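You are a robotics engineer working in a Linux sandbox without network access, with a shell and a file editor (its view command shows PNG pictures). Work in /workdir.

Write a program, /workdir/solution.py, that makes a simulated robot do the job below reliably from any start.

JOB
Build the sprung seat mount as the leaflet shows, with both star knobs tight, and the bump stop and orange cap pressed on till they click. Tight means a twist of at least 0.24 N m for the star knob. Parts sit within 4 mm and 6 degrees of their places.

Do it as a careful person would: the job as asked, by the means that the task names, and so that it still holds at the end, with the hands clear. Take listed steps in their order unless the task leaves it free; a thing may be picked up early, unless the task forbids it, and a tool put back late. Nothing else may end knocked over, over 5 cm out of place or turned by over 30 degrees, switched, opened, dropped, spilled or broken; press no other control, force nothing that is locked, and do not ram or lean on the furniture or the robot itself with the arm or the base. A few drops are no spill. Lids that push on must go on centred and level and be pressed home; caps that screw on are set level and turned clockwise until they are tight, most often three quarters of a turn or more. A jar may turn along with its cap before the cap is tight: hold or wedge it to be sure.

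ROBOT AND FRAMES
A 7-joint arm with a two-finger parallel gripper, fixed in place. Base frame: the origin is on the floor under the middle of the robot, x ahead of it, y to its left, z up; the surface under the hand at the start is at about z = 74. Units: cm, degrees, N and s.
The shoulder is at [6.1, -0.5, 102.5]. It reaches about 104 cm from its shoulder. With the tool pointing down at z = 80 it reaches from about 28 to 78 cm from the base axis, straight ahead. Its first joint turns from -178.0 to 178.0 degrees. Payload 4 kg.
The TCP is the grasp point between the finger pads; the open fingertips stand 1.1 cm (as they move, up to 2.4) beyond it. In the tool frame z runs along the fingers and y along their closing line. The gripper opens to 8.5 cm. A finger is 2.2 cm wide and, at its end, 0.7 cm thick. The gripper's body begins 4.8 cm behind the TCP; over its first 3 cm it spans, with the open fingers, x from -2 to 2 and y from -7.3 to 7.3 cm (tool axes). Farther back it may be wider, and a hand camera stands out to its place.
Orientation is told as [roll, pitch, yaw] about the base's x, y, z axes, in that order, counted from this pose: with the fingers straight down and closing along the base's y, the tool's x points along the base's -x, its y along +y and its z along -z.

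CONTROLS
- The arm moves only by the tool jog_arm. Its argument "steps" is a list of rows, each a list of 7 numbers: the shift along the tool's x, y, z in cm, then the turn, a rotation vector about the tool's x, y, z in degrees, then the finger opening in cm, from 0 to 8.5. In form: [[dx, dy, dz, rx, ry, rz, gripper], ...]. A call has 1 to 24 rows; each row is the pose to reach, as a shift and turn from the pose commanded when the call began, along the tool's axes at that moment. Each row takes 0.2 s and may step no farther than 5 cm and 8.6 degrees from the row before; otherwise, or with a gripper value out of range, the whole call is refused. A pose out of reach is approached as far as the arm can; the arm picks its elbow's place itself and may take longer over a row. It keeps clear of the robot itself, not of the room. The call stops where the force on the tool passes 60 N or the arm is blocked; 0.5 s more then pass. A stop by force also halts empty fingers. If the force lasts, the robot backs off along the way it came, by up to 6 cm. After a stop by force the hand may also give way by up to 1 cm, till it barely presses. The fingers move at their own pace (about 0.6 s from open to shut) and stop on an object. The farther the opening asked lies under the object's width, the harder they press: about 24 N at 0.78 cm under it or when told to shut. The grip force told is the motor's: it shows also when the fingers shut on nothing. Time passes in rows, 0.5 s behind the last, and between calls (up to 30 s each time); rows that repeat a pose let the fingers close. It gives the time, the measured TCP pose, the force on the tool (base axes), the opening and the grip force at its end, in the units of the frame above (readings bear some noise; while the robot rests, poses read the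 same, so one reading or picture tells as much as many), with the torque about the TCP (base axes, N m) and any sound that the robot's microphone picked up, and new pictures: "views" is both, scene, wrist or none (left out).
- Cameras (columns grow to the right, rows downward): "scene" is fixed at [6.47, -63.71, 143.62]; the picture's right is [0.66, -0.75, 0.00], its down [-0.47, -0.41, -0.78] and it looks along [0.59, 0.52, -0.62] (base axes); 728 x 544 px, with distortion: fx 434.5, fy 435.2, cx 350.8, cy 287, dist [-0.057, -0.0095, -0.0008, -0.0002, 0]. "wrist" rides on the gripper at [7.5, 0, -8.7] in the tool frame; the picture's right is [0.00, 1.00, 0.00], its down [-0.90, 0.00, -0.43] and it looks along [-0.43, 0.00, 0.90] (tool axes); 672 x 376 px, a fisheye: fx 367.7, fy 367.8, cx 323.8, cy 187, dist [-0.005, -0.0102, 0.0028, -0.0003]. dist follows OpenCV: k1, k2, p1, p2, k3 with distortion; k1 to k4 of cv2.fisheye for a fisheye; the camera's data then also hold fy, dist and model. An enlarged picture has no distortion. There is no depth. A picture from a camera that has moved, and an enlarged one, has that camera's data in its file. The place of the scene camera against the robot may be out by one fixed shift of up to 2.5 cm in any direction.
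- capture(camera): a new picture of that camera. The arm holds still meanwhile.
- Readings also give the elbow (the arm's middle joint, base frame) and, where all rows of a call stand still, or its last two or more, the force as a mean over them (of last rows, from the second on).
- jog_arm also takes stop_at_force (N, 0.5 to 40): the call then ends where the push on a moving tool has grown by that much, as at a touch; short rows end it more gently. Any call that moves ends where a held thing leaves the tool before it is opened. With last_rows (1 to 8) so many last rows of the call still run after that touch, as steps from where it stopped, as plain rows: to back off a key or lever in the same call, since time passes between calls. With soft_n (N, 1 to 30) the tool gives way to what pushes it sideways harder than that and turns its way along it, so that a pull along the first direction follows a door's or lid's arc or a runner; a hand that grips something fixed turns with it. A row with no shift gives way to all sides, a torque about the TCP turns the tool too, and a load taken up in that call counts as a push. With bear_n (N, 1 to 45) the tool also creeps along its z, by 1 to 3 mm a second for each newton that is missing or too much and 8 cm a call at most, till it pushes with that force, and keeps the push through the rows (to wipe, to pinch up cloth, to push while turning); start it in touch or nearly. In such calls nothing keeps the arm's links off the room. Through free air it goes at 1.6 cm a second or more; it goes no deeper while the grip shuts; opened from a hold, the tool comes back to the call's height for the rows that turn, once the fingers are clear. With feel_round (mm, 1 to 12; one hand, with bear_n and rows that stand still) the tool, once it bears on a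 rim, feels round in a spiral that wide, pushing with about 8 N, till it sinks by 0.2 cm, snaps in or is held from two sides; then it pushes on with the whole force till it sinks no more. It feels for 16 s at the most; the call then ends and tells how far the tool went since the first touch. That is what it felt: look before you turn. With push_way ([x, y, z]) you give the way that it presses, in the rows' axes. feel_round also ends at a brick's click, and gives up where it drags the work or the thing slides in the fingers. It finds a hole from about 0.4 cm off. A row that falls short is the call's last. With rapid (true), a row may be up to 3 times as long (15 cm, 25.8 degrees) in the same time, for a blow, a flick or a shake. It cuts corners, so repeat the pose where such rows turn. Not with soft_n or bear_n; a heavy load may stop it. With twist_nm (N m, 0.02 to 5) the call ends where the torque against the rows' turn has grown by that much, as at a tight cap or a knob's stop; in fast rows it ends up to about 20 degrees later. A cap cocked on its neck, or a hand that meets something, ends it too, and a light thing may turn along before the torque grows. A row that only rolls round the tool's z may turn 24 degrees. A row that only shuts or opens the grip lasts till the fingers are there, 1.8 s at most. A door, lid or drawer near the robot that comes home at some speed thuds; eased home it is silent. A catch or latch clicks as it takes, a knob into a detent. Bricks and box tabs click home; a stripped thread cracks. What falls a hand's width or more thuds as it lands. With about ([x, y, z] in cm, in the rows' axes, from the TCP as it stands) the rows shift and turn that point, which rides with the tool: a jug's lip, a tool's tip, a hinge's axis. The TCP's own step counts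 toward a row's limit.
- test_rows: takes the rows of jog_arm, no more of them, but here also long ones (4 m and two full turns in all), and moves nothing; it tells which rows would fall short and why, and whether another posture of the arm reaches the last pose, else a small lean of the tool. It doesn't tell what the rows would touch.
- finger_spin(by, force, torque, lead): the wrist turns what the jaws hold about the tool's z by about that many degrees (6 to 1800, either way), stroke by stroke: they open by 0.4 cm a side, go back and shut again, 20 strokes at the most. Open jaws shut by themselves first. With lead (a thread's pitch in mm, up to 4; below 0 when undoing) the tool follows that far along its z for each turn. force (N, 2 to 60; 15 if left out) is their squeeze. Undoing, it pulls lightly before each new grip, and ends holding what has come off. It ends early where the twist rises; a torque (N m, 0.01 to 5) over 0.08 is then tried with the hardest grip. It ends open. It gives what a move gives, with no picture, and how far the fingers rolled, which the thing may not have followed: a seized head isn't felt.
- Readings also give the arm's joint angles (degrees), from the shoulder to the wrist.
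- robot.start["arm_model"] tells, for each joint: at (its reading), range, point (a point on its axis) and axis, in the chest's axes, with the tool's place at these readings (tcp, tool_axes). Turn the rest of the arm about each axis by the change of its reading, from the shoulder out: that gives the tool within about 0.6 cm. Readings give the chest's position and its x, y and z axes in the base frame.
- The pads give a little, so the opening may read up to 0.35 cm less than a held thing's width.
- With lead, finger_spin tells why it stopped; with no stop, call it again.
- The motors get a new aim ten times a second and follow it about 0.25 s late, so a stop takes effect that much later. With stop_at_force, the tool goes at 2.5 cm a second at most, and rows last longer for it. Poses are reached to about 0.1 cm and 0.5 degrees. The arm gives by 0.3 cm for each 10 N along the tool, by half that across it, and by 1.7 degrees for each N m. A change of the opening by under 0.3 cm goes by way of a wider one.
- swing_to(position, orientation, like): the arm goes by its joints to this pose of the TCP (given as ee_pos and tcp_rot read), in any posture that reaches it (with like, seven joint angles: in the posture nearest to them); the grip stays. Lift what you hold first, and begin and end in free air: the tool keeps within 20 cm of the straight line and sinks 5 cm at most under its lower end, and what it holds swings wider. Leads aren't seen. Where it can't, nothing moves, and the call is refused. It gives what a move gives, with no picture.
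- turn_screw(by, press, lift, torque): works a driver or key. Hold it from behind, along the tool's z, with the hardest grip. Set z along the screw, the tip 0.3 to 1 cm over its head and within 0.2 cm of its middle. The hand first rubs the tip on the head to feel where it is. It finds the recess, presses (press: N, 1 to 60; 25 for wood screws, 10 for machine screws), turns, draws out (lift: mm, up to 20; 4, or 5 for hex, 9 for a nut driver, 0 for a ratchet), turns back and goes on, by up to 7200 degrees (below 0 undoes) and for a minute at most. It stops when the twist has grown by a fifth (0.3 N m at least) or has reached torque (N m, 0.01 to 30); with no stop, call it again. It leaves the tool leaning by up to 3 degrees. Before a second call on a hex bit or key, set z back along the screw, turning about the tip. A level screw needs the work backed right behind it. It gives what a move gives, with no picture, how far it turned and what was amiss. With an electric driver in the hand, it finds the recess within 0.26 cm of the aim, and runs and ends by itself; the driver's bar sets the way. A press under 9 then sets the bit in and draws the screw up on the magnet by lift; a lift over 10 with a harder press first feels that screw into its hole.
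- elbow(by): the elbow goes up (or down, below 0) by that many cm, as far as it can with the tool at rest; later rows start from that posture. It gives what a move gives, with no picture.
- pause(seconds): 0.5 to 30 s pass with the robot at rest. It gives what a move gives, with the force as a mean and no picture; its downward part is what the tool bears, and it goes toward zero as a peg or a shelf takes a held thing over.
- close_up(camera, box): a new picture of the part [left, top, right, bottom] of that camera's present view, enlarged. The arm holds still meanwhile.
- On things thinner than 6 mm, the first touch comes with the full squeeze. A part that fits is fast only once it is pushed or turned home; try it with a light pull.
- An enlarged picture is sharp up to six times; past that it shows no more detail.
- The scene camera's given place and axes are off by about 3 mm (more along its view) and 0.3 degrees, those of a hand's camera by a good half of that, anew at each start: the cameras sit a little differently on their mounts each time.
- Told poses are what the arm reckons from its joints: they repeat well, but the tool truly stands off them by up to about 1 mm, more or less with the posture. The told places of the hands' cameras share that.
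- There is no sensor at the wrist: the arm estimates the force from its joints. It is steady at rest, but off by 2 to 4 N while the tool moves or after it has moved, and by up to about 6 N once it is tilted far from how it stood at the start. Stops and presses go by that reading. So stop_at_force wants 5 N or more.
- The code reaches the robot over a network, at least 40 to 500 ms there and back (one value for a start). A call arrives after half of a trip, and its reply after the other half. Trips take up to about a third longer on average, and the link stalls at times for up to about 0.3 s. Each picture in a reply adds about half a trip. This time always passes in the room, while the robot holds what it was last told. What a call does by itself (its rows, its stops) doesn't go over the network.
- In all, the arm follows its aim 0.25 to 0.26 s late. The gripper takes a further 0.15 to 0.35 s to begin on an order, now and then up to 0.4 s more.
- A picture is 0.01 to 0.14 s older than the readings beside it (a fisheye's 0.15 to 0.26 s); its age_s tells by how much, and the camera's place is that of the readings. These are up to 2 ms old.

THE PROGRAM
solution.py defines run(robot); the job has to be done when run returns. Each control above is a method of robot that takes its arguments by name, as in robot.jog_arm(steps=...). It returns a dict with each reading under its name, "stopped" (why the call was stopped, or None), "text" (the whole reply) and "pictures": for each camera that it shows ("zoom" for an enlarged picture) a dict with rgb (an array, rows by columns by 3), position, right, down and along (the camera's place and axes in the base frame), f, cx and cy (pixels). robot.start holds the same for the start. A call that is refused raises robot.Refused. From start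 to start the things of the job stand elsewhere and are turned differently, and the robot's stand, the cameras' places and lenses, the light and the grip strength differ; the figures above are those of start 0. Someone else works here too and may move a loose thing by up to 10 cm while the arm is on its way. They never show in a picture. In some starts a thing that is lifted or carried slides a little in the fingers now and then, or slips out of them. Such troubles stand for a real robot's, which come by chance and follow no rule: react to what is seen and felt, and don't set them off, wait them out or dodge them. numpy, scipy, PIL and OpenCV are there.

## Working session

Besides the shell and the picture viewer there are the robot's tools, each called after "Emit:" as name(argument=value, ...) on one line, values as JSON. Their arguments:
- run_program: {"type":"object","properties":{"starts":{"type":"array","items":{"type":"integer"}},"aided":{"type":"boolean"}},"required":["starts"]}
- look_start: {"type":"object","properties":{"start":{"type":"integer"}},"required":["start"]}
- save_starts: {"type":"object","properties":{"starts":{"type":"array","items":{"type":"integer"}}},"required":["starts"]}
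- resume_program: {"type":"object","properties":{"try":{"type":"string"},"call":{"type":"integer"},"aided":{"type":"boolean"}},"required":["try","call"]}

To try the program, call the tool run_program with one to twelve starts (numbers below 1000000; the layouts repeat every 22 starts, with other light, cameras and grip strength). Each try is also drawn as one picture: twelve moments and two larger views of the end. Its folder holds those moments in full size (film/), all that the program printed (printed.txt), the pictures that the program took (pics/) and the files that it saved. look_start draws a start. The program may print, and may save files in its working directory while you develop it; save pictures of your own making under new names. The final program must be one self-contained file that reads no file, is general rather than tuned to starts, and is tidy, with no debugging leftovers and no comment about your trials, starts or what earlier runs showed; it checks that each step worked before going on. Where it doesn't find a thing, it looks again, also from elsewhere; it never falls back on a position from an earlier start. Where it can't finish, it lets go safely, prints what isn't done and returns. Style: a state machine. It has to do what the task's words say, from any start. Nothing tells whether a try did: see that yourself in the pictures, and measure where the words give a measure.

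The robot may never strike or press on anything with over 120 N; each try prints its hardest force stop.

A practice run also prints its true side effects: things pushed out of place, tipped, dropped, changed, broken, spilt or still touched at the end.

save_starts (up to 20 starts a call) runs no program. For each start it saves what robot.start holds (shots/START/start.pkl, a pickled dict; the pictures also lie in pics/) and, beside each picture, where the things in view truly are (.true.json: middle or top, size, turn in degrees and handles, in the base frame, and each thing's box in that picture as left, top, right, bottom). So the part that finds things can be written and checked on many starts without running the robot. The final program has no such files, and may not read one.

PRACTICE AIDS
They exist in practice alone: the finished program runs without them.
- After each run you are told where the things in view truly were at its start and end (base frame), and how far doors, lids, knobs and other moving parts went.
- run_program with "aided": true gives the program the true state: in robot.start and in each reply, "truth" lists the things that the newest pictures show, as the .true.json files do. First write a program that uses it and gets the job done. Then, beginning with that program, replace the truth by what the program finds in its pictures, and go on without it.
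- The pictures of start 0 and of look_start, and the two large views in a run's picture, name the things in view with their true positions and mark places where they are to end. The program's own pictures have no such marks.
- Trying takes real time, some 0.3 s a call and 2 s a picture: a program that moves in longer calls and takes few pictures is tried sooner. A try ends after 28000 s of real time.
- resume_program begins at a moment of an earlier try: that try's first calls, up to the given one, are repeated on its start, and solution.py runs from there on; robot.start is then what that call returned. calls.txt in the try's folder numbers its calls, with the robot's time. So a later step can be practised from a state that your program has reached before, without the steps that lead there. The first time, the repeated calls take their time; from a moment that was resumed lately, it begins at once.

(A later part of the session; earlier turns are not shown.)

View /workdir/tmp/a.png

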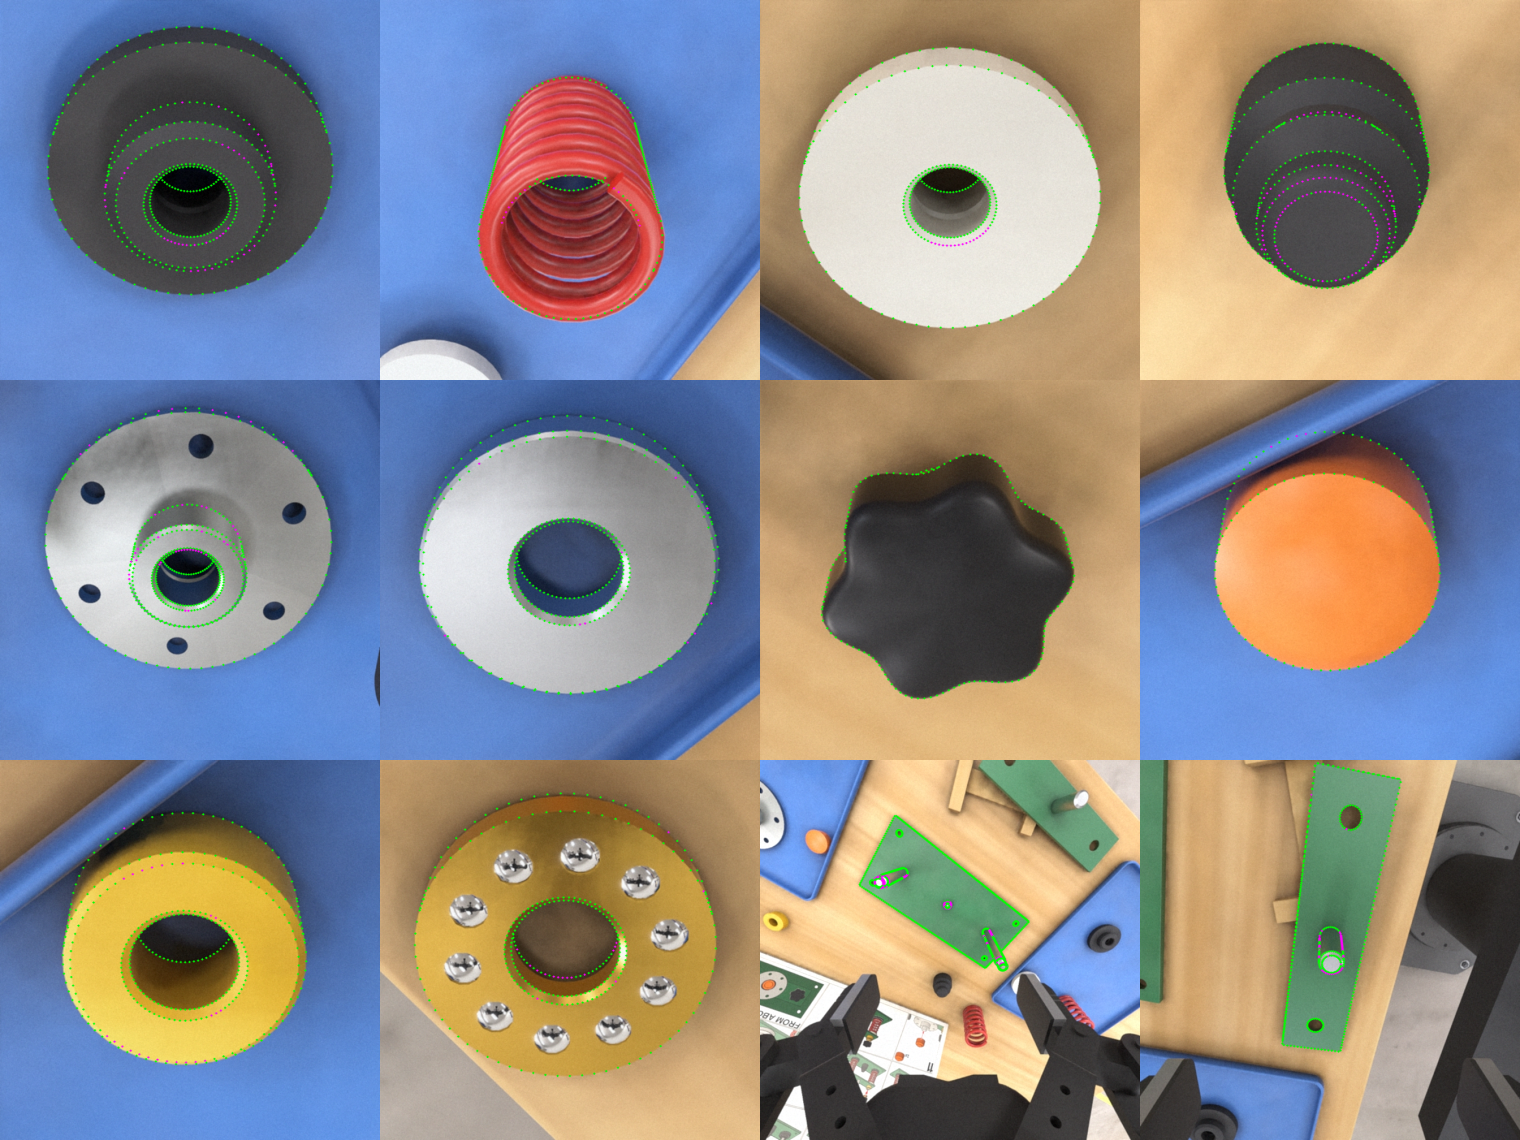

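```bash
cd /workdir && ls && ls src dev tmp runs && wc -l src/*.py dev/*.py && cat src/a_head.py src/b_shapes.py src/c_parts.py
```

```text
dev
pics
runs
shots
solution.py
src
start0
tmp
dev:
arm1.py
lib0.py
load.py
meas.py
mont.py

runs:
002_start0
003_start0
004_start0
005_start0
006_start1
006_start15
006_start3
006_start4
006_start7
006_start8
007_start15
007_start4
007_start8

src:
a_head.py
b_shapes.py
c_parts.py
d_view.py
e_arm.py

tmp:
a.png
b.png
cal5.npy
m1.py
m2.py
m3.py
m3h.py
m4.py
s0.png
s12.png
s16.png
s4.png
s8.png
t1.py
t2.py
truth.py
   95 src/a_head.py
  142 src/b_shapes.py
   89 src/c_parts.py
  190 src/d_view.py
   80 src/e_arm.py
   42 dev/arm1.py
   85 dev/lib0.py
   15 dev/load.py
   40 dev/meas.py
   16 dev/mont.py
  794 total
"""Builds the sprung seat mount of the leaflet with one arm and its hand camera.

Units are cm, degrees and N, in the robot's base frame unless a name says otherwise.
"""
import cv2
import numpy as np
from scipy.spatial.transform import Rotation

UP = np.array([0.0, 0.0, 1.0])


# ----------------------------------------------------------------------------- geometry

def unit(v):
    v = np.asarray(v, float)
    return v / np.maximum(np.linalg.norm(v, axis=-1, keepdims=True), 1e-12)


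def turn(rotvec):
    """Rotation matrix of a rotation vector in degrees."""
    return Rotation.from_rotvec(np.asarray(rotvec, float), degrees=True).as_matrix()


def turn_z(angle):
    return turn([0.0, 0.0, angle])


def rotvec(matrix):
    return Rotation.from_matrix(matrix).as_rotvec(degrees=True)


def angle_between(a, b):
    return float(np.degrees(np.arctan2(np.linalg.norm(np.cross(a, b)), np.dot(a, b))))


def align(a, b):
    """The smallest rotation that takes direction a to direction b."""
    axis = np.cross(a, b)
    if np.linalg.norm(axis) < 1e-9:
        axis = np.cross(a, [1.0, 0.0, 0.0] if abs(unit(a)[0]) < 0.9 else [0.0, 1.0, 0.0])
    return turn(unit(axis) * angle_between(a, b))


def wrap(angle, period=360.0):
    return (angle + period / 2) % period - period / 2


def heading(v):
    return float(np.degrees(np.arctan2(v[1], v[0])))


def level(angle):
    """The horizontal unit vector with that heading."""
    return np.array([np.cos(np.radians(angle)), np.sin(np.radians(angle)), 0.0])


def flat_distance(a, b):
    return float(np.hypot(a[0] - b[0], a[1] - b[1]))


class Pose:
    """A rigid placement: position p and axes R (columns)."""

    def __init__(self, p=(0, 0, 0), R=None):
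        self.p = np.array(p, float)
        self.R = np.eye(3) if R is None else np.array(R, float)

    def __matmul__(self, other):
        return Pose(self.apply(other.p), self.R @ other.R)

    def inverse(self):
        return Pose(-self.R.T @ self.p, self.R.T)

    def apply(self, points):
        return np.asarray(points, float) @ self.R.T + self.p

    def local(self, points):
        return (np.asarray(points, float) - self.p) @ self.R

    def shifted(self, by):
        return Pose(self.p + by, self.R)

    def raised(self, by):
        return self.shifted(UP * by)

    def turned(self, R, about):
        return Pose(about + R @ (self.p - about), R @ self.R)

    @property
    def axis(self):
        return self.R[:, 2]

    @property
    def tilt(self):
        return angle_between(self.axis, UP)


# ----------------------------------------------------------------------------- shapes

class Lathe:
    """A turned solid: a profile of (radius, height) corners, bottom first, up the outside.

    lobes = (count, depth) makes it a star. With smooth, only its outline shows as an edge.
    """
    CELL = 0.01

    def __init__(self, profile, at=(0, 0, 0), lobes=(0, 0.0), smooth=False, sides=72):
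        self.profile = np.array(profile, float)
        self.at, self.lobes, self.smooth = np.array(at, float), lobes, smooth
        self.radius = self.profile[:, 0].max() * (1 + lobes[1])
        self.low, self.high = self.profile[:, 1].min(), self.profile[:, 1].max()
        phi = np.arange(sides) * 2 * np.pi / sides
        r = self.profile[:, :1] * self.swell(phi)
        z = np.broadcast_to(self.profile[:, 1:], r.shape)
        self.grid = np.stack([r * np.cos(phi), r * np.sin(phi), z], -1) + self.at
        above, beside = np.roll(self.grid, -1, 0), np.roll(self.grid, -1, 1)
        across = np.roll(above, -1, 1)
        self.normals = np.cross(across - self.grid, above - beside)
        self.middles = (self.grid + above + beside + across) / 4
        half = (self.profile - [0, self.low]) / self.CELL
        both = np.vstack([half, half[::-1] * [-1, 1]])
        self.section = np.zeros((int(half[:, 1].max()) + 5, int(half[:, 0].max()) + 5), np.uint8)
        for outline in (both[:len(half)], both[len(half):]):
            cv2.fillPoly(self.section, [np.round(outline + [0, 2]).astype(np.int32)], 1)
        self.section = cv2.erode(self.section, np.ones((5, 5), np.uint8))

    def swell(self, phi):
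        return 1 + self.lobes[1] * np.cos(self.lobes[0] * phi)

    def edges(self, eye):
        """Points and tangents of the rims and outlines that face the eye."""
        front = np.einsum('ijk,ijk->ij', self.normals, eye - self.middles) > 0
        below = np.roll(front, 1, 0)
        rim = (front != below) if self.smooth else (front | below)
        rim &= self.profile[:, :1] > 0.05
        along = np.roll(self.grid, -1, 1) - np.roll(self.grid, 1, 1)
        points, tangents = [self.grid[rim]], [along[rim]]
        outward = (np.roll(self.profile, -1, 0) - self.profile)[:, 1:] > 0
        for i, j in zip(*np.nonzero((front != np.roll(front, 1, 1)) & outward)):
            a, b = self.grid[i, j], self.grid[(i + 1) % len(self.grid), j]
            count = int(np.linalg.norm(b - a) / 0.14)
            points.append(a + np.outer((np.arange(count) + 0.5) / max(count, 1), b - a))
            tangents.append(np.tile(b - a, (count, 1)))
        return np.vstack(points), np.vstack(tangents)

    def inside(self, points):
        q = points - self.at
        r = np.hypot(q[..., 0], q[..., 1])
        if self.lobes[0]:
            r = r / self.swell(np.arctan2(q[..., 1], q[..., 0]))
        rows = np.clip(np.round((q[..., 2] - self.low) / self.CELL + 2), 0, self.section.shape[0] - 1)
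        cols = np.minimum(np.round(r / self.CELL), self.section.shape[1] - 1)
        return self.section[rows.astype(int), cols.astype(int)] > 0

    def bounds(self):
        return (self.at + [-self.radius, -self.radius, self.low],
                self.at + [self.radius, self.radius, self.high])

    def skin(self, gap=0.5):
        """Points on the surface, about gap apart."""
        rings = []
        for a, b in zip(self.grid, np.roll(self.grid, -1, 0)):
            count = int(np.ceil(np.linalg.norm(b[0] - a[0]) / gap))
            rings += [a + (b - a) * k / count for k in range(count)]
        step = max(1, min(9, int(self.grid.shape[1] * gap / (2 * np.pi * self.radius))))
        return np.vstack([ring[::step] for ring in rings])


class Slab:
    """A flat rectangular plate from height 0 up, with round holes (x, y, radius)."""

    def __init__(self, length, width, thickness, holes=()):
        self.half, self.holes = np.array([length / 2, width / 2]), holes
        self.thickness = thickness

    def edges(self, eye):
        corners = np.array([[1, -1], [1, 1], [-1, 1], [-1, -1], [1, -1]]) * self.half
        points, tangents = [], []
        for a, b in zip(corners, corners[1:]):
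            count = int(np.linalg.norm(b - a) / 0.3)
            line = a + np.outer((np.arange(count) + 0.5) / count, b - a)
            for z in (0.0, self.thickness):
                points.append(np.c_[line, np.full(count, z)])
                tangents.append(np.tile(np.r_[b - a, 0], (count, 1)))
        phi = np.arange(28) * 2 * np.pi / 28
        ring = np.c_[np.cos(phi), np.sin(phi), 0 * phi]
        for x, y, r in self.holes:
            points.append(ring * r + [x, y, self.thickness if eye[2] > 0 else 0.0])
            tangents.append(np.cross(UP, ring))
        return np.vstack(points), np.vstack(tangents)

    def inside(self, points):
        return ((np.abs(points[..., :2]) < self.half - 0.02).all(-1)
                & (np.abs(points[..., 2] - self.thickness / 2) < self.thickness / 2 - 0.02))

    def bounds(self):
        return np.r_[-self.half, 0.0], np.r_[self.half, self.thickness]

    def skin(self, gap=0.5):
        x, y = (np.linspace(-h, h, int(2 * h / gap) + 2) for h in self.half)
        return np.stack(np.meshgrid(x, y, [0.0, self.thickness]), -1).reshape(-1, 3)


def box_span(low, high, starts, directions):
    """Where along each ray it enters and leaves an upright box."""
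    steps = np.where(np.abs(directions) < 1e-9, 1e-9, directions)
    a, b = (low - starts) / steps, (high - starts) / steps
    return np.maximum(np.minimum(a, b).max(-1), 0.0), np.maximum(a, b).min(-1)


class Shape:
    """A rigid thing made of lathes and slabs."""

    def __init__(self, *pieces):
        self.pieces = pieces
        self.points = np.vstack([piece.skin() for piece in pieces])
        self.height = self.points[:, 2].max()
        self.radius = np.hypot(self.points[:, 0], self.points[:, 1]).max()
        self.middle = UP * (self.height + self.points[:, 2].min()) / 2
        self.span = np.linalg.norm(self.points - self.middle, axis=1).max()

    def hides(self, points, eye):
        """Which points (own frame) this shape hides from the eye."""
        hidden = np.zeros(len(points), bool)
        directions = unit(eye - points)
        for piece in self.pieces:
            enter, leave = box_span(*piece.bounds(), points, directions)
            hit = np.nonzero((leave > enter + 0.02) & ~hidden)[0]
            share = np.linspace(0.12, 1, 22) ** 2
            t = enter[hit, None] + (leave - enter)[hit, None] * share
            hidden[hit] = piece.inside(points[hit, None] + t[..., None] * directions[hit, None]).any(1)
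        return hidden

    def edges(self, eye):
        points, tangents = map(np.vstack, zip(*(piece.edges(eye) for piece in self.pieces)))
        seen = ~self.hides(points, eye)
        return points[seen], unit(tangents[seen])


# ----------------------------------------------------------------------------- the parts

class Kind:
    """A sort of part: its shape, its colour, and the band (low, high, width) to grip it by."""

    def __init__(self, name, colour, shape, band, reversible=False):
        self.name, self.colour, self.shape, self.reversible = name, colour, shape, reversible
        self.band_low, self.band_high, self.width = band


def washer(radius, bore, low, high, edge):
    outside = [(radius - edge, low), (radius, low + edge), (radius, high - edge), (radius - edge, high)]
    return Shape(Lathe([(bore, low + 0.1), (bore + 0.1, low)] + (outside if edge else outside[1:3])
                       + [(bore + 0.1, high), (bore, high - 0.1)]))


def pin(radius, low, high, edge, at=(0, 0, 0)):
    return Lathe([(0, low), (radius, low), (radius, high - edge), (radius - edge, high), (0, high)],
                 at, sides=36)


def post(low, at=(0, 0, 0)):
    return Lathe([(0, low), (0.6, low), (0.6, POST_TOP - 1.35), (0.5, POST_TOP - 1.25),
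                  (0.5, POST_TOP - 0.1), (0.4, POST_TOP), (0, POST_TOP)], at, sides=36)


BASE_THICKNESS, PEG_TOP, POST_TOP, POST_X = 0.8, 1.8, 12.2, 8.0
PLATE_THICKNESS, SPINDLE_TOP = 0.6, 5.2
TRAY_FLOOR = 0.4

SEAT_PROFILE = [(0.675, 0.1), (0.775, 0), (2.5, 0), (2.5, 0.8), (1.435, 0.8), (1.435, 1.6),
                (1.235, 1.8), (0.775, 1.8), (0.675, 1.7)]
SEAT = Kind('spring seat', 'black', Shape(Lathe(SEAT_PROFILE)), (0.8, 1.6, 2.87))
BUSH = Kind('guide bush', 'pale', Shape(Lathe([(r, 1.8 - z) for r, z in SEAT_PROFILE[::-1]])),
            (1.0, 1.8, 5.0))
SPRING = Kind('coil spring', 'red', Shape(Lathe(
    [(1.6, 0.3), (1.67, 0.12), (1.85, 0.05), (2.02, 0.12), (2.08, 0.3), (2.08, 6.65), (2.02, 6.83),
     (1.85, 6.9), (1.67, 6.83), (1.6, 6.65)], smooth=True)), (4.0, 7.0, 4.2), reversible=True)
BUMP = Kind('bump stop', 'black', Shape(Lathe(
    [(0, 0), (1.8, 0), (1.8, 1.8), (1.35, 2.2), (1.55, 2.8), (1.1, 3.2), (1.1, 3.7), (0.99, 3.91),
     (0.8, 4.0), (0, 4.0)])), (0.0, 1.8, 3.6))
BUFFER = Kind('rebound buffer', 'yellow', washer(1.5, 0.675, 0, 1.4, 0.1), (0.1, 1.3, 3.0), reversible=True)
KNOB = Kind('star knob', 'black', Shape(
    Lathe([(0, 0), (1.1, 0), (1.1, 1.4), (0, 1.4)], smooth=True),
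    Lathe([(0, 1.3), (1.7, 1.3), (1.78, 1.335), (1.815, 1.42), (1.815, 2.48), (1.78, 2.565), (1.7, 2.6),
           (0, 2.8)], lobes=(6, 0.098), smooth=True, sides=120)), (1.4, 2.5, 3.5))
RACE = Kind('bearing race', 'pale', washer(2.4, 0.875, 0, 0.8, 0.07), (0.07, 0.73, 4.8), reversible=True)
CAGE = Kind('ball cage', 'yellow', washer(2.4, 0.875, 0.05, 0.85, 0), (0.05, 0.85, 4.8), reversible=True)
FLANGE = Kind('seat flange', 'pale', Shape(Lathe(
    [(0.875, 0.1), (0.975, 0), (4.2, 0), (4.2, 0.5), (1.6, 0.5), (1.6, 1.9), (1.5, 2.0), (0.975, 2.0),
     (0.875, 1.9)])), (0.5, 1.9, 3.2))
CAP = Kind('orange cap', 'orange', Shape(Lathe([(0, 0), (1.4, 0), (1.4, 1.3), (0, 1.6)])), (0.0, 1.3, 2.8))
PLATE = Kind('bridge plate', 'green', Shape(
    Slab(21.0, 5.2, PLATE_THICKNESS, [(POST_X, 0, 0.69), (-POST_X, 0, 0.69)]),
    pin(0.8, PLATE_THICKNESS, SPINDLE_TOP, 0.2)), (1.6, 5.0, 1.6))
ROUND_KINDS = (SEAT, BUMP, SPRING, BUSH, BUFFER, KNOB, RACE, CAGE, FLANGE, CAP)

BASE = Shape(Slab(25.0, 11.0, BASE_THICKNESS, [(x, y, 0.4) for x in (11, -11) for y in (4, -4)]),
             post(BASE_THICKNESS, (POST_X, 0, 0)), post(BASE_THICKNESS, (-POST_X, 0, 0)),
             pin(0.5, BASE_THICKNESS, PEG_TOP, 0.15))


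def fingertip(opening):
    """How far the fingertips stand beyond the TCP at this opening."""
    return 1.1 + 1.3 * (np.sqrt(1 - ((opening / 2 - 0.48) / 5.7) ** 2) - 0.75) / 0.25


def hand_boxes(opening):
    """Boxes (low corners, high corners) that enclose the hand, in the tool frame."""
    half, tip = opening / 2, fingertip(opening)
    finger = [((-1.1, half, tip - 1.2), (1.1, half + 0.75, tip)),
              ((-1.1, half, tip - 3.8), (1.1, half + 1.2, tip - 1.2)),
              ((-2.0, half, -6.0), (2.0, half + 3.1, tip - 3.7)),
              ((-2.0, 0.0, -10.0), (2.0, max(half + 3.1, 6.4), -4.8))]
    mirrored = [((a[0], -b[1], a[2]), (b[0], -a[1], b[2])) for a, b in finger]
    body = [((-4.4, -4.4, -36.0), (4.4, 4.4, -7.8)), ((-6.5, -2.0, -13.5), (-3.5, 2.0, -8.0)),
            ((4.0, -1.8, -12.5), (10.5, 1.8, -7.9)), ((3.0, -4.7, -19.0), (8.5, 4.7, -14.0))]
    boxes = np.array(finger + mirrored + body)
    return boxes[:, 0], boxes[:, 1]


FINGER_BOXES = 8


def box_corners(low, high):
    pick = np.array([[i & 1, i >> 1 & 1, i >> 2] for i in range(8)], bool)
    return np.where(pick, high[..., None, :], low[..., None, :])
```

```bash
cd /workdir && cat src/d_view.py src/e_arm.py
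```

```text
# ----------------------------------------------------------------------------- pictures and fits

class View:
    """An enlarged picture of the hand camera, with the camera's corrected place."""

    def __init__(self, picture, tool, opening, mount):
        self.rgb = picture['rgb']
        self.f, self.centre = picture['f'], np.array([picture['cx'], picture['cy']])
        self.size = np.array(self.rgb.shape[1::-1])
        self.told = Pose(picture['position'], np.c_[picture['right'], picture['down'], picture['along']])
        self.camera = self.told @ mount
        self.tool, self.opening = tool, opening
        self.layers = {}

    def project(self, points):
        q = self.camera.local(points)
        return self.f * q[..., :2] / np.maximum(q[..., 2:], 0.05) + self.centre

    def on_level(self, pixels, z):
        """Where the rays through these pixels meet the level z."""
        q = (np.asarray(pixels, float) - self.centre) / self.f
        rays = np.concatenate([q, np.ones_like(q[..., :1])], -1) @ self.camera.R.T
        return self.camera.p + rays * (z - self.camera.p[2]) / np.minimum(rays[..., 2:], -0.05)

    def scale(self, point):
        """Pixels for each cm at that point."""
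        return self.f / max(self.camera.local(point)[2], 1.0)

    def frames(self, pixels, margin=3):
        return ((pixels > margin) & (pixels < self.size - 1 - margin)).all(-1)

    def hidden_by_hand(self, points):
        low, high = (b[:FINGER_BOXES, None] for b in hand_boxes(self.opening))
        starts = self.tool.local(points)
        enter, leave = box_span(low, high, starts, self.tool.local(self.camera.p) - starts)
        return (np.minimum(leave, 1.0) > enter + 0.01).any(0)

    def silhouette(self, clouds, grow=0):
        """Mask of the convex outlines of these point clouds."""
        mask = np.zeros(self.rgb.shape[:2], np.uint8)
        for cloud in clouds:
            pixels = np.round(np.clip(self.project(cloud), -8000, 8000)).astype(np.int32)
            cv2.fillConvexPoly(mask, cv2.convexHull(pixels), 1)
        return grown(mask, grow)

    def hand_mask(self):
        corners = box_corners(*hand_boxes(self.opening))[:FINGER_BOXES + 1]
        corners[..., 2] = np.maximum(corners[..., 2], -9.0)
        return self.silhouette(self.tool.apply(corners), 0.25 * self.f / 11)

    def layer(self, colour, blur):
        """The picture as edges are sought in it, and the strength of its grain."""
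        colour = colour if colour in ('red', 'green') else None
        if (colour, blur) not in self.layers:
            image = np.sqrt(255 * (self.rgb.astype(np.float32) + 4))
            if colour == 'red':
                smooth = cv2.GaussianBlur(image, (0, 0), 0.8)
                redness = np.log(smooth[..., 0] / smooth[..., 1])
                image = np.repeat(np.clip((redness - 0.25) * 400, 0, 60)[..., None], 3, -1)
            image = cv2.GaussianBlur(image, (0, 0), blur)
            slope = np.linalg.norm(image[::4, 1:] - image[::4, :-1], axis=-1)
            self.layers[colour, blur] = image, max(float(np.median(slope)), 0.35 / blur)
        return self.layers[colour, blur]


def grown(mask, by):
    size = 2 * int(round(by)) + 1
    return cv2.dilate(mask.astype(np.uint8), cv2.getStructuringElement(cv2.MORPH_ELLIPSE, (size, size))) > 0


def sample(image, pixels):
    pixels = pixels.astype(np.float32)
    return cv2.remap(image, pixels[..., 0], pixels[..., 1], cv2.INTER_LINEAR, borderMode=cv2.BORDER_REPLICATE)


class Fit:
    """Fits a shape's edges to one picture.

    spread: how far the pose may be from the guess, as shifts (cm) along and turns (degrees)
    about axes. search: how far (cm) to look for it across the picture. others: (shape, pose)
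    pairs that may hide it. Gives pose, support (the share of its edges that the picture
    shows), seen (the share of it in view) and evidence (edge length shown less length missed).
    """

    def __init__(self, view, shape, guess, spread, search=0.0, axes=None, others=(), colour=None):
        self.view, self.shape, self.others, self.colour = view, shape, others, colour
        self.pose, self.guess = guess, guess
        self.support = self.seen = self.evidence = 0.0
        self.information = np.zeros((6, 6))
        self.spread = np.r_[spread[:3], np.radians(spread[3:])]
        self.prior = np.kron(np.eye(2), np.eye(3) if axes is None else axes.T) / self.spread[:, None]
        self.scale = view.scale(guess.apply(shape.middle))
        if not self.trace():
            return
        if search:
            self.sweep(search)
        window = max(0.9 * min(self.spread[:3].max(), 0.3) * self.scale, 4.0)
        for step in range(14):
            if step % 3 == 0 and not self.trace():
                return
            self.improve(max(window * 0.75 ** max(step - 2, 0), 2.5))
        if self.trace():
            self.judge()

    def trace(self):
        """Picks the edge points that should show; False if there are too few."""
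        view, eye = self.view, self.view.camera.p
        points, tangents = self.shape.edges(self.pose.local(eye))
        placed = self.pose.apply(points)
        keep = view.frames(view.project(placed)) & ~view.hidden_by_hand(placed)
        for shape, pose in self.others:
            keep &= ~shape.hides(pose.local(placed), pose.local(eye))
        self.points, self.tangents = points[keep], tangents[keep]
        self.seen = float(keep.mean()) if len(keep) else 0.0
        return keep.sum() >= 12

    def projected(self):
        placed = self.pose.apply(self.points)
        pixels = self.view.project(placed)
        along = unit(self.view.project(placed + 0.01 * self.tangents @ self.pose.R.T) - pixels)
        return placed, pixels, along, along[:, ::-1] * [-1, 1]

    def sweep(self, search):
        """Tries shifts on a grid, across the line of sight or along the table."""
        cell = max(1, int(round(search * self.scale / 9)))
        image, grain = self.view.layer(self.colour, max(1.0, 0.6 * cell))
        _, pixels, _, normals = self.projected()
        every = max(1, len(pixels) // 250)
        pixels, normals = pixels[::every], normals[::every]
        steps = np.arange(-9, 10) * cell
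        shifts = np.stack(np.meshgrid(steps, steps), -1).reshape(-1, 2)
        shifts = shifts[np.linalg.norm(shifts, axis=1) <= search * self.scale + cell / 2]
        at = pixels + shifts[:, None]
        slope = np.linalg.norm(sample(image, at + normals * 0.5) - sample(image, at - normals * 0.5), axis=-1)
        best = shifts[np.argmax((slope / (slope + 6 * grain)).mean(1))]
        middle = self.view.camera.local(self.pose.apply(self.shape.middle))
        rate = self.scale * np.c_[np.eye(2), -middle[:2] / middle[2]] @ self.view.camera.R.T
        loose = np.linalg.inv(self.prior[:3, :3].T @ self.prior[:3, :3])
        self.pose = self.pose.shifted(loose @ rate.T @ np.linalg.solve(rate @ loose @ rate.T, best))

    def match(self, window):
        """For each edge point: its offset to the picture's nearest strong edge, and the weight."""
        blur = 1.0 if window < 8 else 2.0
        image, grain = self.view.layer(self.colour, blur)
        placed, pixels, along, normals = self.projected()
        offsets = np.arange(-np.ceil(window / blur) * 2 - 2, np.ceil(window / blur) * 2 + 3) * blur / 2
        line = pixels[:, None] + normals[:, None] * offsets[:, None]
        strip = sum(sample(image, line + k * along[:, None]) for k in (-1.5, 0, 1.5)) / 3
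        slope = np.linalg.norm(strip[:, 2:] - strip[:, :-2], axis=-1) / (blur * grain)
        middle, offsets = slope[:, 1:-1], offsets[2:-2]
        peaks = (middle >= slope[:, 2:]) & (middle > slope[:, :-2]) & (middle > 2.0)
        merit = peaks * middle / (middle + 6) * np.exp(-0.5 * (offsets / (0.7 * window)) ** 2)
        rows, best = np.arange(len(pixels)), merit.argmax(1)
        before, top, after = (slope[rows, best + k] for k in range(3))
        found = offsets[best] + blur / 4 * (before - after) / np.minimum(before - 2 * top + after, -1e-6)
        weight = (merit.max(1) > 0) * np.clip((top - 1.5) / 4, 0, 1)
        return placed, normals, np.where(weight > 0, found, 0.0), weight

    def improve(self, window):
        placed, normals, offset, weight = self.match(window)
        camera, pivot = self.view.camera, self.pose.apply(self.shape.middle)
        q = camera.local(placed)
        slopes = np.c_[normals, -(normals * q[:, :2]).sum(1) / q[:, 2]] * (self.view.f / q[:, 2:])
        slopes = slopes @ camera.R.T
        jacobian = np.c_[slopes, np.cross(placed - pivot, slopes)]
        away = np.r_[pivot - self.guess.apply(self.shape.middle),
                     np.radians(rotvec(self.pose.R @ self.guess.R.T))]
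        stiffness = self.prior.T @ self.prior
        noise = 0.8 * window
        step = np.zeros(6)
        for _ in range(4):
            share = weight / (1 + ((offset - jacobian @ step) / (0.3 * window)) ** 2) / noise ** 2
            self.information = jacobian.T @ (jacobian * share[:, None])
            step = np.linalg.solve(self.information + stiffness,
                                   jacobian.T @ (share * offset) - stiffness @ away)
        self.pose = self.pose.turned(turn(np.degrees(step[3:])), pivot).shifted(step[:3])

    def judge(self):
        slack = max(1.0, (0.1 if self.colour == 'red' else 0.025) * self.scale)
        _, _, offset, weight = self.match(max(2.5, slack))
        self.shown = (np.abs(offset) < slack) * np.minimum(2 * weight, 1)
        self.support = float(self.shown.mean())
        pixels = self.projected()[1]
        cells = np.round(pixels / max(3.0, 0.2 * self.scale)).astype(int)
        _, index = np.unique(cells, axis=0, return_inverse=True)
        shown = np.zeros(index.max() + 1)
        np.maximum.at(shown, index.ravel(), self.shown)
        self.evidence = float((shown - 0.5 * (1 - shown)).sum())


# ----------------------------------------------------------------------------- arm

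SHOULDER = np.array([6.0, 0.0, 102.5])
UPPER_ARM, FOREARM, HAND_LENGTH = 42.1, 31.45, 30.95
TOOL_DOWN = np.diag([-1.0, 1.0, -1.0])
FULL_OPENING = 8.5


def azimuth(p):
    return heading(p - SHOULDER)


def reach_of(p):
    return flat_distance(p, SHOULDER)


def around(bearing, reach, z):
    return np.r_[SHOULDER[:2], z] + reach * level(bearing)


def tool_axes(bearing, lean, twist):
    """Tool axes from a lean (about the radial and the tangential axis) and a twist.

    With no twist the camera stands on the side away from the robot.
    """
    return turn_z(bearing) @ turn([lean[0], lean[1], 0.0]) @ turn_z(twist + 180) @ TOOL_DOWN


def tool_coordinates(pose):
    """Azimuth, reach, height, the two leans and the twist of a tool pose."""
    bearing = azimuth(pose.p)
    R = turn_z(-bearing) @ pose.R
    lean = align(-UP, R[:, 2])
    twist = wrap(heading((lean.T @ R @ TOOL_DOWN)[:, 0]) - 180)
    return np.r_[bearing, reach_of(pose.p), pose.p[2], rotvec(lean)[:2], twist]


def tool_pose(c):
    return Pose(around(*c[:3]), tool_axes(c[0], c[3:5], c[5]))


def joints_for(pose):
    """Joint angles with the elbow up, or None where the wrist is out of reach."""
    wrist = pose.p - HAND_LENGTH * pose.axis - SHOULDER
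    far = np.linalg.norm(wrist)
    bend = (far ** 2 - UPPER_ARM ** 2 - FOREARM ** 2) / (2 * UPPER_ARM * FOREARM)
    if abs(bend) > 1:
        return None
    q4 = np.arccos(bend)
    q2 = np.arccos(wrist[2] / far) - np.arctan2(FOREARM * np.sin(q4), UPPER_ARM + FOREARM * bend)
    q1, q2, q4 = heading(wrist), np.degrees(q2), np.degrees(q4)
    M = (turn_z(q1) @ turn([0.0, q2 + q4, 0.0])).T @ pose.R @ turn_z(180)
    q5 = wrap(heading(M[:, 2]), 180)
    M = turn_z(-q5) @ M
    q6 = np.degrees(np.arctan2(M[0, 2], M[2, 2]))
    return np.array([q1, q2, 0.0, q4, -q5, q6, -np.degrees(np.arctan2(M[1, 0], M[1, 1]))])


def strain(pose):
    """Zero for an easy pose; over 1 it counts as out of reach."""
    q = joints_for(pose)
    if q is None:
        return 1.5 + np.linalg.norm(pose.p - HAND_LENGTH * pose.axis - SHOULDER) / 100
    return max(0.0, (42 - q[3]) / 22, (q[3] - 134) / 8, (8 - q[1]) / 12, (abs(q[5]) - 100) / 12,
               (abs(q[6]) - 125) / 32, (abs(q[4]) - 60) / 25, (abs(q[4]) - abs(q[5]) - 10) / 25)


def eased(c):
    """The same tool coordinates, leaned inward or outward just enough to be easy to reach."""
    best = None
    for extra in sorted(range(-45, 31, 3), key=abs):
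        trial = c + [0, 0, 0, 0, extra, 0]
        value = strain(tool_pose(trial * [1, 1, 1, 1, 1, 0]))
        if best is None or value < best[0]:
            best = value, trial
        if value < 0.35:
            break
    return best[1]
```

```bash
cd /workdir && cat dev/arm1.py dev/load.py dev/mont.py tmp/truth.py
```

```text
import pickle
class Arm:
    def __init__(self, robot):
        self.robot=robot; self.read(robot.start); self.grip=8.5; self.log=[]
    def read(self, reply):
        self.reply=reply
        self.pose=Pose(reply['ee_pos'],Rotation.from_euler('xyz',reply['tcp_rot'],degrees=True).as_matrix()@TOOL_DOWN)
        self.joints=np.array(reply['joint angles']); self.opening=reply['opening']; return reply
    def send(self, poses, **options):
        rows=[[*map(float,self.pose.local(q.p)),*map(float,rotvec(self.pose.R.T@q.R)),float(self.grip)] for q in poses]
        return self.read(self.robot.jog_arm(steps=rows,**options))
    def travel(self, goal, hold=0):
        a,b=tool_coordinates(self.pose),tool_coordinates(goal)
        a[5]=self.joints[6]+wrap(a[5]-self.joints[6])
        for n in range(1,200):
            P=[tool_pose(a+(b-a)*k/n) for k in range(n+1)]
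            if all(np.linalg.norm(x.p-y.p)<4.7 and np.linalg.norm(rotvec(x.R.T@y.R))<8.2 for x,y in zip(P,P[1:])): break
        P=P[1:]+[goal]*hold
        for i in range(0,len(P),20): self.send(P[i:i+20])
        return self.reply
    def line(self, goal, step=4.5, hold=0, **options):
        t=rotvec(goal.R@self.pose.R.T); d=goal.p-self.pose.p
        n=max(1,int(np.ceil(max(np.linalg.norm(d)/step,np.linalg.norm(t)/8))))
        return self.send([Pose(self.pose.p+d*k/n,turn(t*k/n)@self.pose.R) for k in range(1,n+1)]+[goal]*hold,**options)
    def swing(self, goal):
        rpy=Rotation.from_matrix(goal.R@TOOL_DOWN).as_euler('xyz',degrees=True)
        return self.read(self.robot.swing_to(position=goal.p.tolist(),orientation=rpy.tolist(),like=joints_for(goal).tolist()))
    def say(s,tag=''):
        d=s.reply
        print(tag,'t',d.get('t'),'p',d['ee_pos'],d['tcp_rot'],'q',np.round(s.joints).astype(int).tolist(),'F',d.get('contact_force'),'T',d.get('wrist_torque'),'op',d.get('opening'),d.get('grasp_force'),'stop',d['stopped'],[l for l in d['text'].split('\n') if l.split(':')[0] not in ('t','ee_pos','tcp_rot','contact_force','wrist_torque','opening','grasp_force','joint angles','elbow','chest position','chest axes')])
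    def zoom(s,box,cam='wrist',tag=''):
        pic=s.robot.close_up(camera=cam,box=[int(x) for x in box])['pictures']['zoom']
        s.log.append((tag,pic,s.pose.p.copy(),s.pose.R.copy(),s.opening)); return pic
    def cap(s,cam='wrist',tag=''):
        pic=s.robot.capture(camera=cam)['pictures'][cam]
        s.log.append((tag,pic,s.pose.p.copy(),s.pose.R.copy(),s.opening)); return pic
    def shoot(s,X,rad,tag=''):
        v=s.pose.local(X)-[7.5,0,-8.7]
        x,y,z=v[1],v@[-.9026,0,-.4305],v@[-.4305,0,.9026]
        r=np.hypot(x,y); th=np.arctan2(r,z); uv=np.array([323.8+367.7*th*x/r,187+367.7*th*y/r]); h=max(367.7*rad/np.linalg.norm(v),56)
        return s.zoom([max(0,uv[0]-h),max(0,uv[1]-h),min(672,uv[0]+h),min(376,uv[1]+h)],tag=tag)
    def save(s): pickle.dump(s.log,open('log.pkl','wb'))
import glob, pickle, sys, time, json
sys.path.insert(0,'/workdir/dev')
from mont import mont
for f in sorted(glob.glob('/workdir/src/[a-z]_*.py')): exec(compile(open(f).read(),f,'exec'))
np.set_printoptions(precision=3,suppress=True,linewidth=160)
def load(run,mount=Pose()):
    return [(t,View(pic,Pose(p,R),o,mount)) for t,pic,p,R,o in pickle.load(open(f'/workdir/runs/{run}/log.pkl','rb'))]
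def overlay(fit,im=None,text=''):
    v=fit.view
    if im is None: im=v.rgb[:,:,::-1].copy()
    if hasattr(fit,'shown'):
        for u,s in zip(v.project(fit.pose.apply(fit.points)),fit.shown):
            cv2.circle(im,(int(u[0]*16),int(u[1]*16)),22,(0,255,0) if s>.5 else (255,0,255),-1,cv2.LINE_AA,4)
    cv2.putText(im,text,(5,30),0,0.9,(0,0,0),5); cv2.putText(im,text,(5,30),0,0.9,(255,255,255),2)
    return im
import sys,cv2,numpy as np
def mont(files,out,cols=2,w=700,label=True):
    ims=[]
    for f in files:
        im=cv2.imread(f) if isinstance(f,str) else f
        im=cv2.resize(im,(w,int(im.shape[0]*w/im.shape[1])),interpolation=cv2.INTER_AREA)
        if label and isinstance(f,str): cv2.putText(im,f.split('/')[-1][:-4],(3,14),0,0.45,(0,255,255),1)
        ims.append(im)
    rows=[]
    for i in range(0,len(ims),cols):
        r=ims[i:i+cols]; h=max(x.shape[0] for x in r)
        r=[np.pad(x,((0,h-x.shape[0]),(0,0),(0,0))) for x in r]+[np.zeros((h,w,3),np.uint8)]*(cols-len(r))
        rows.append(np.hstack(r))
    cv2.imwrite(out,np.vstack(rows))
if __name__=='__main__':
    mont(sys.argv[3:],'/workdir/tmp/a.png',int(sys.argv[1]),int(sys.argv[2]))
import json, numpy as np
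def truth(s):
    th={}
    for c in ('scene','wrist'):
        for t in json.load(open(f'/workdir/shots/{s}/pics/000_{c}.true.json'))['things']:
            th[(t['name'],tuple(t['centre']))]=t
    return list(th.values())
```

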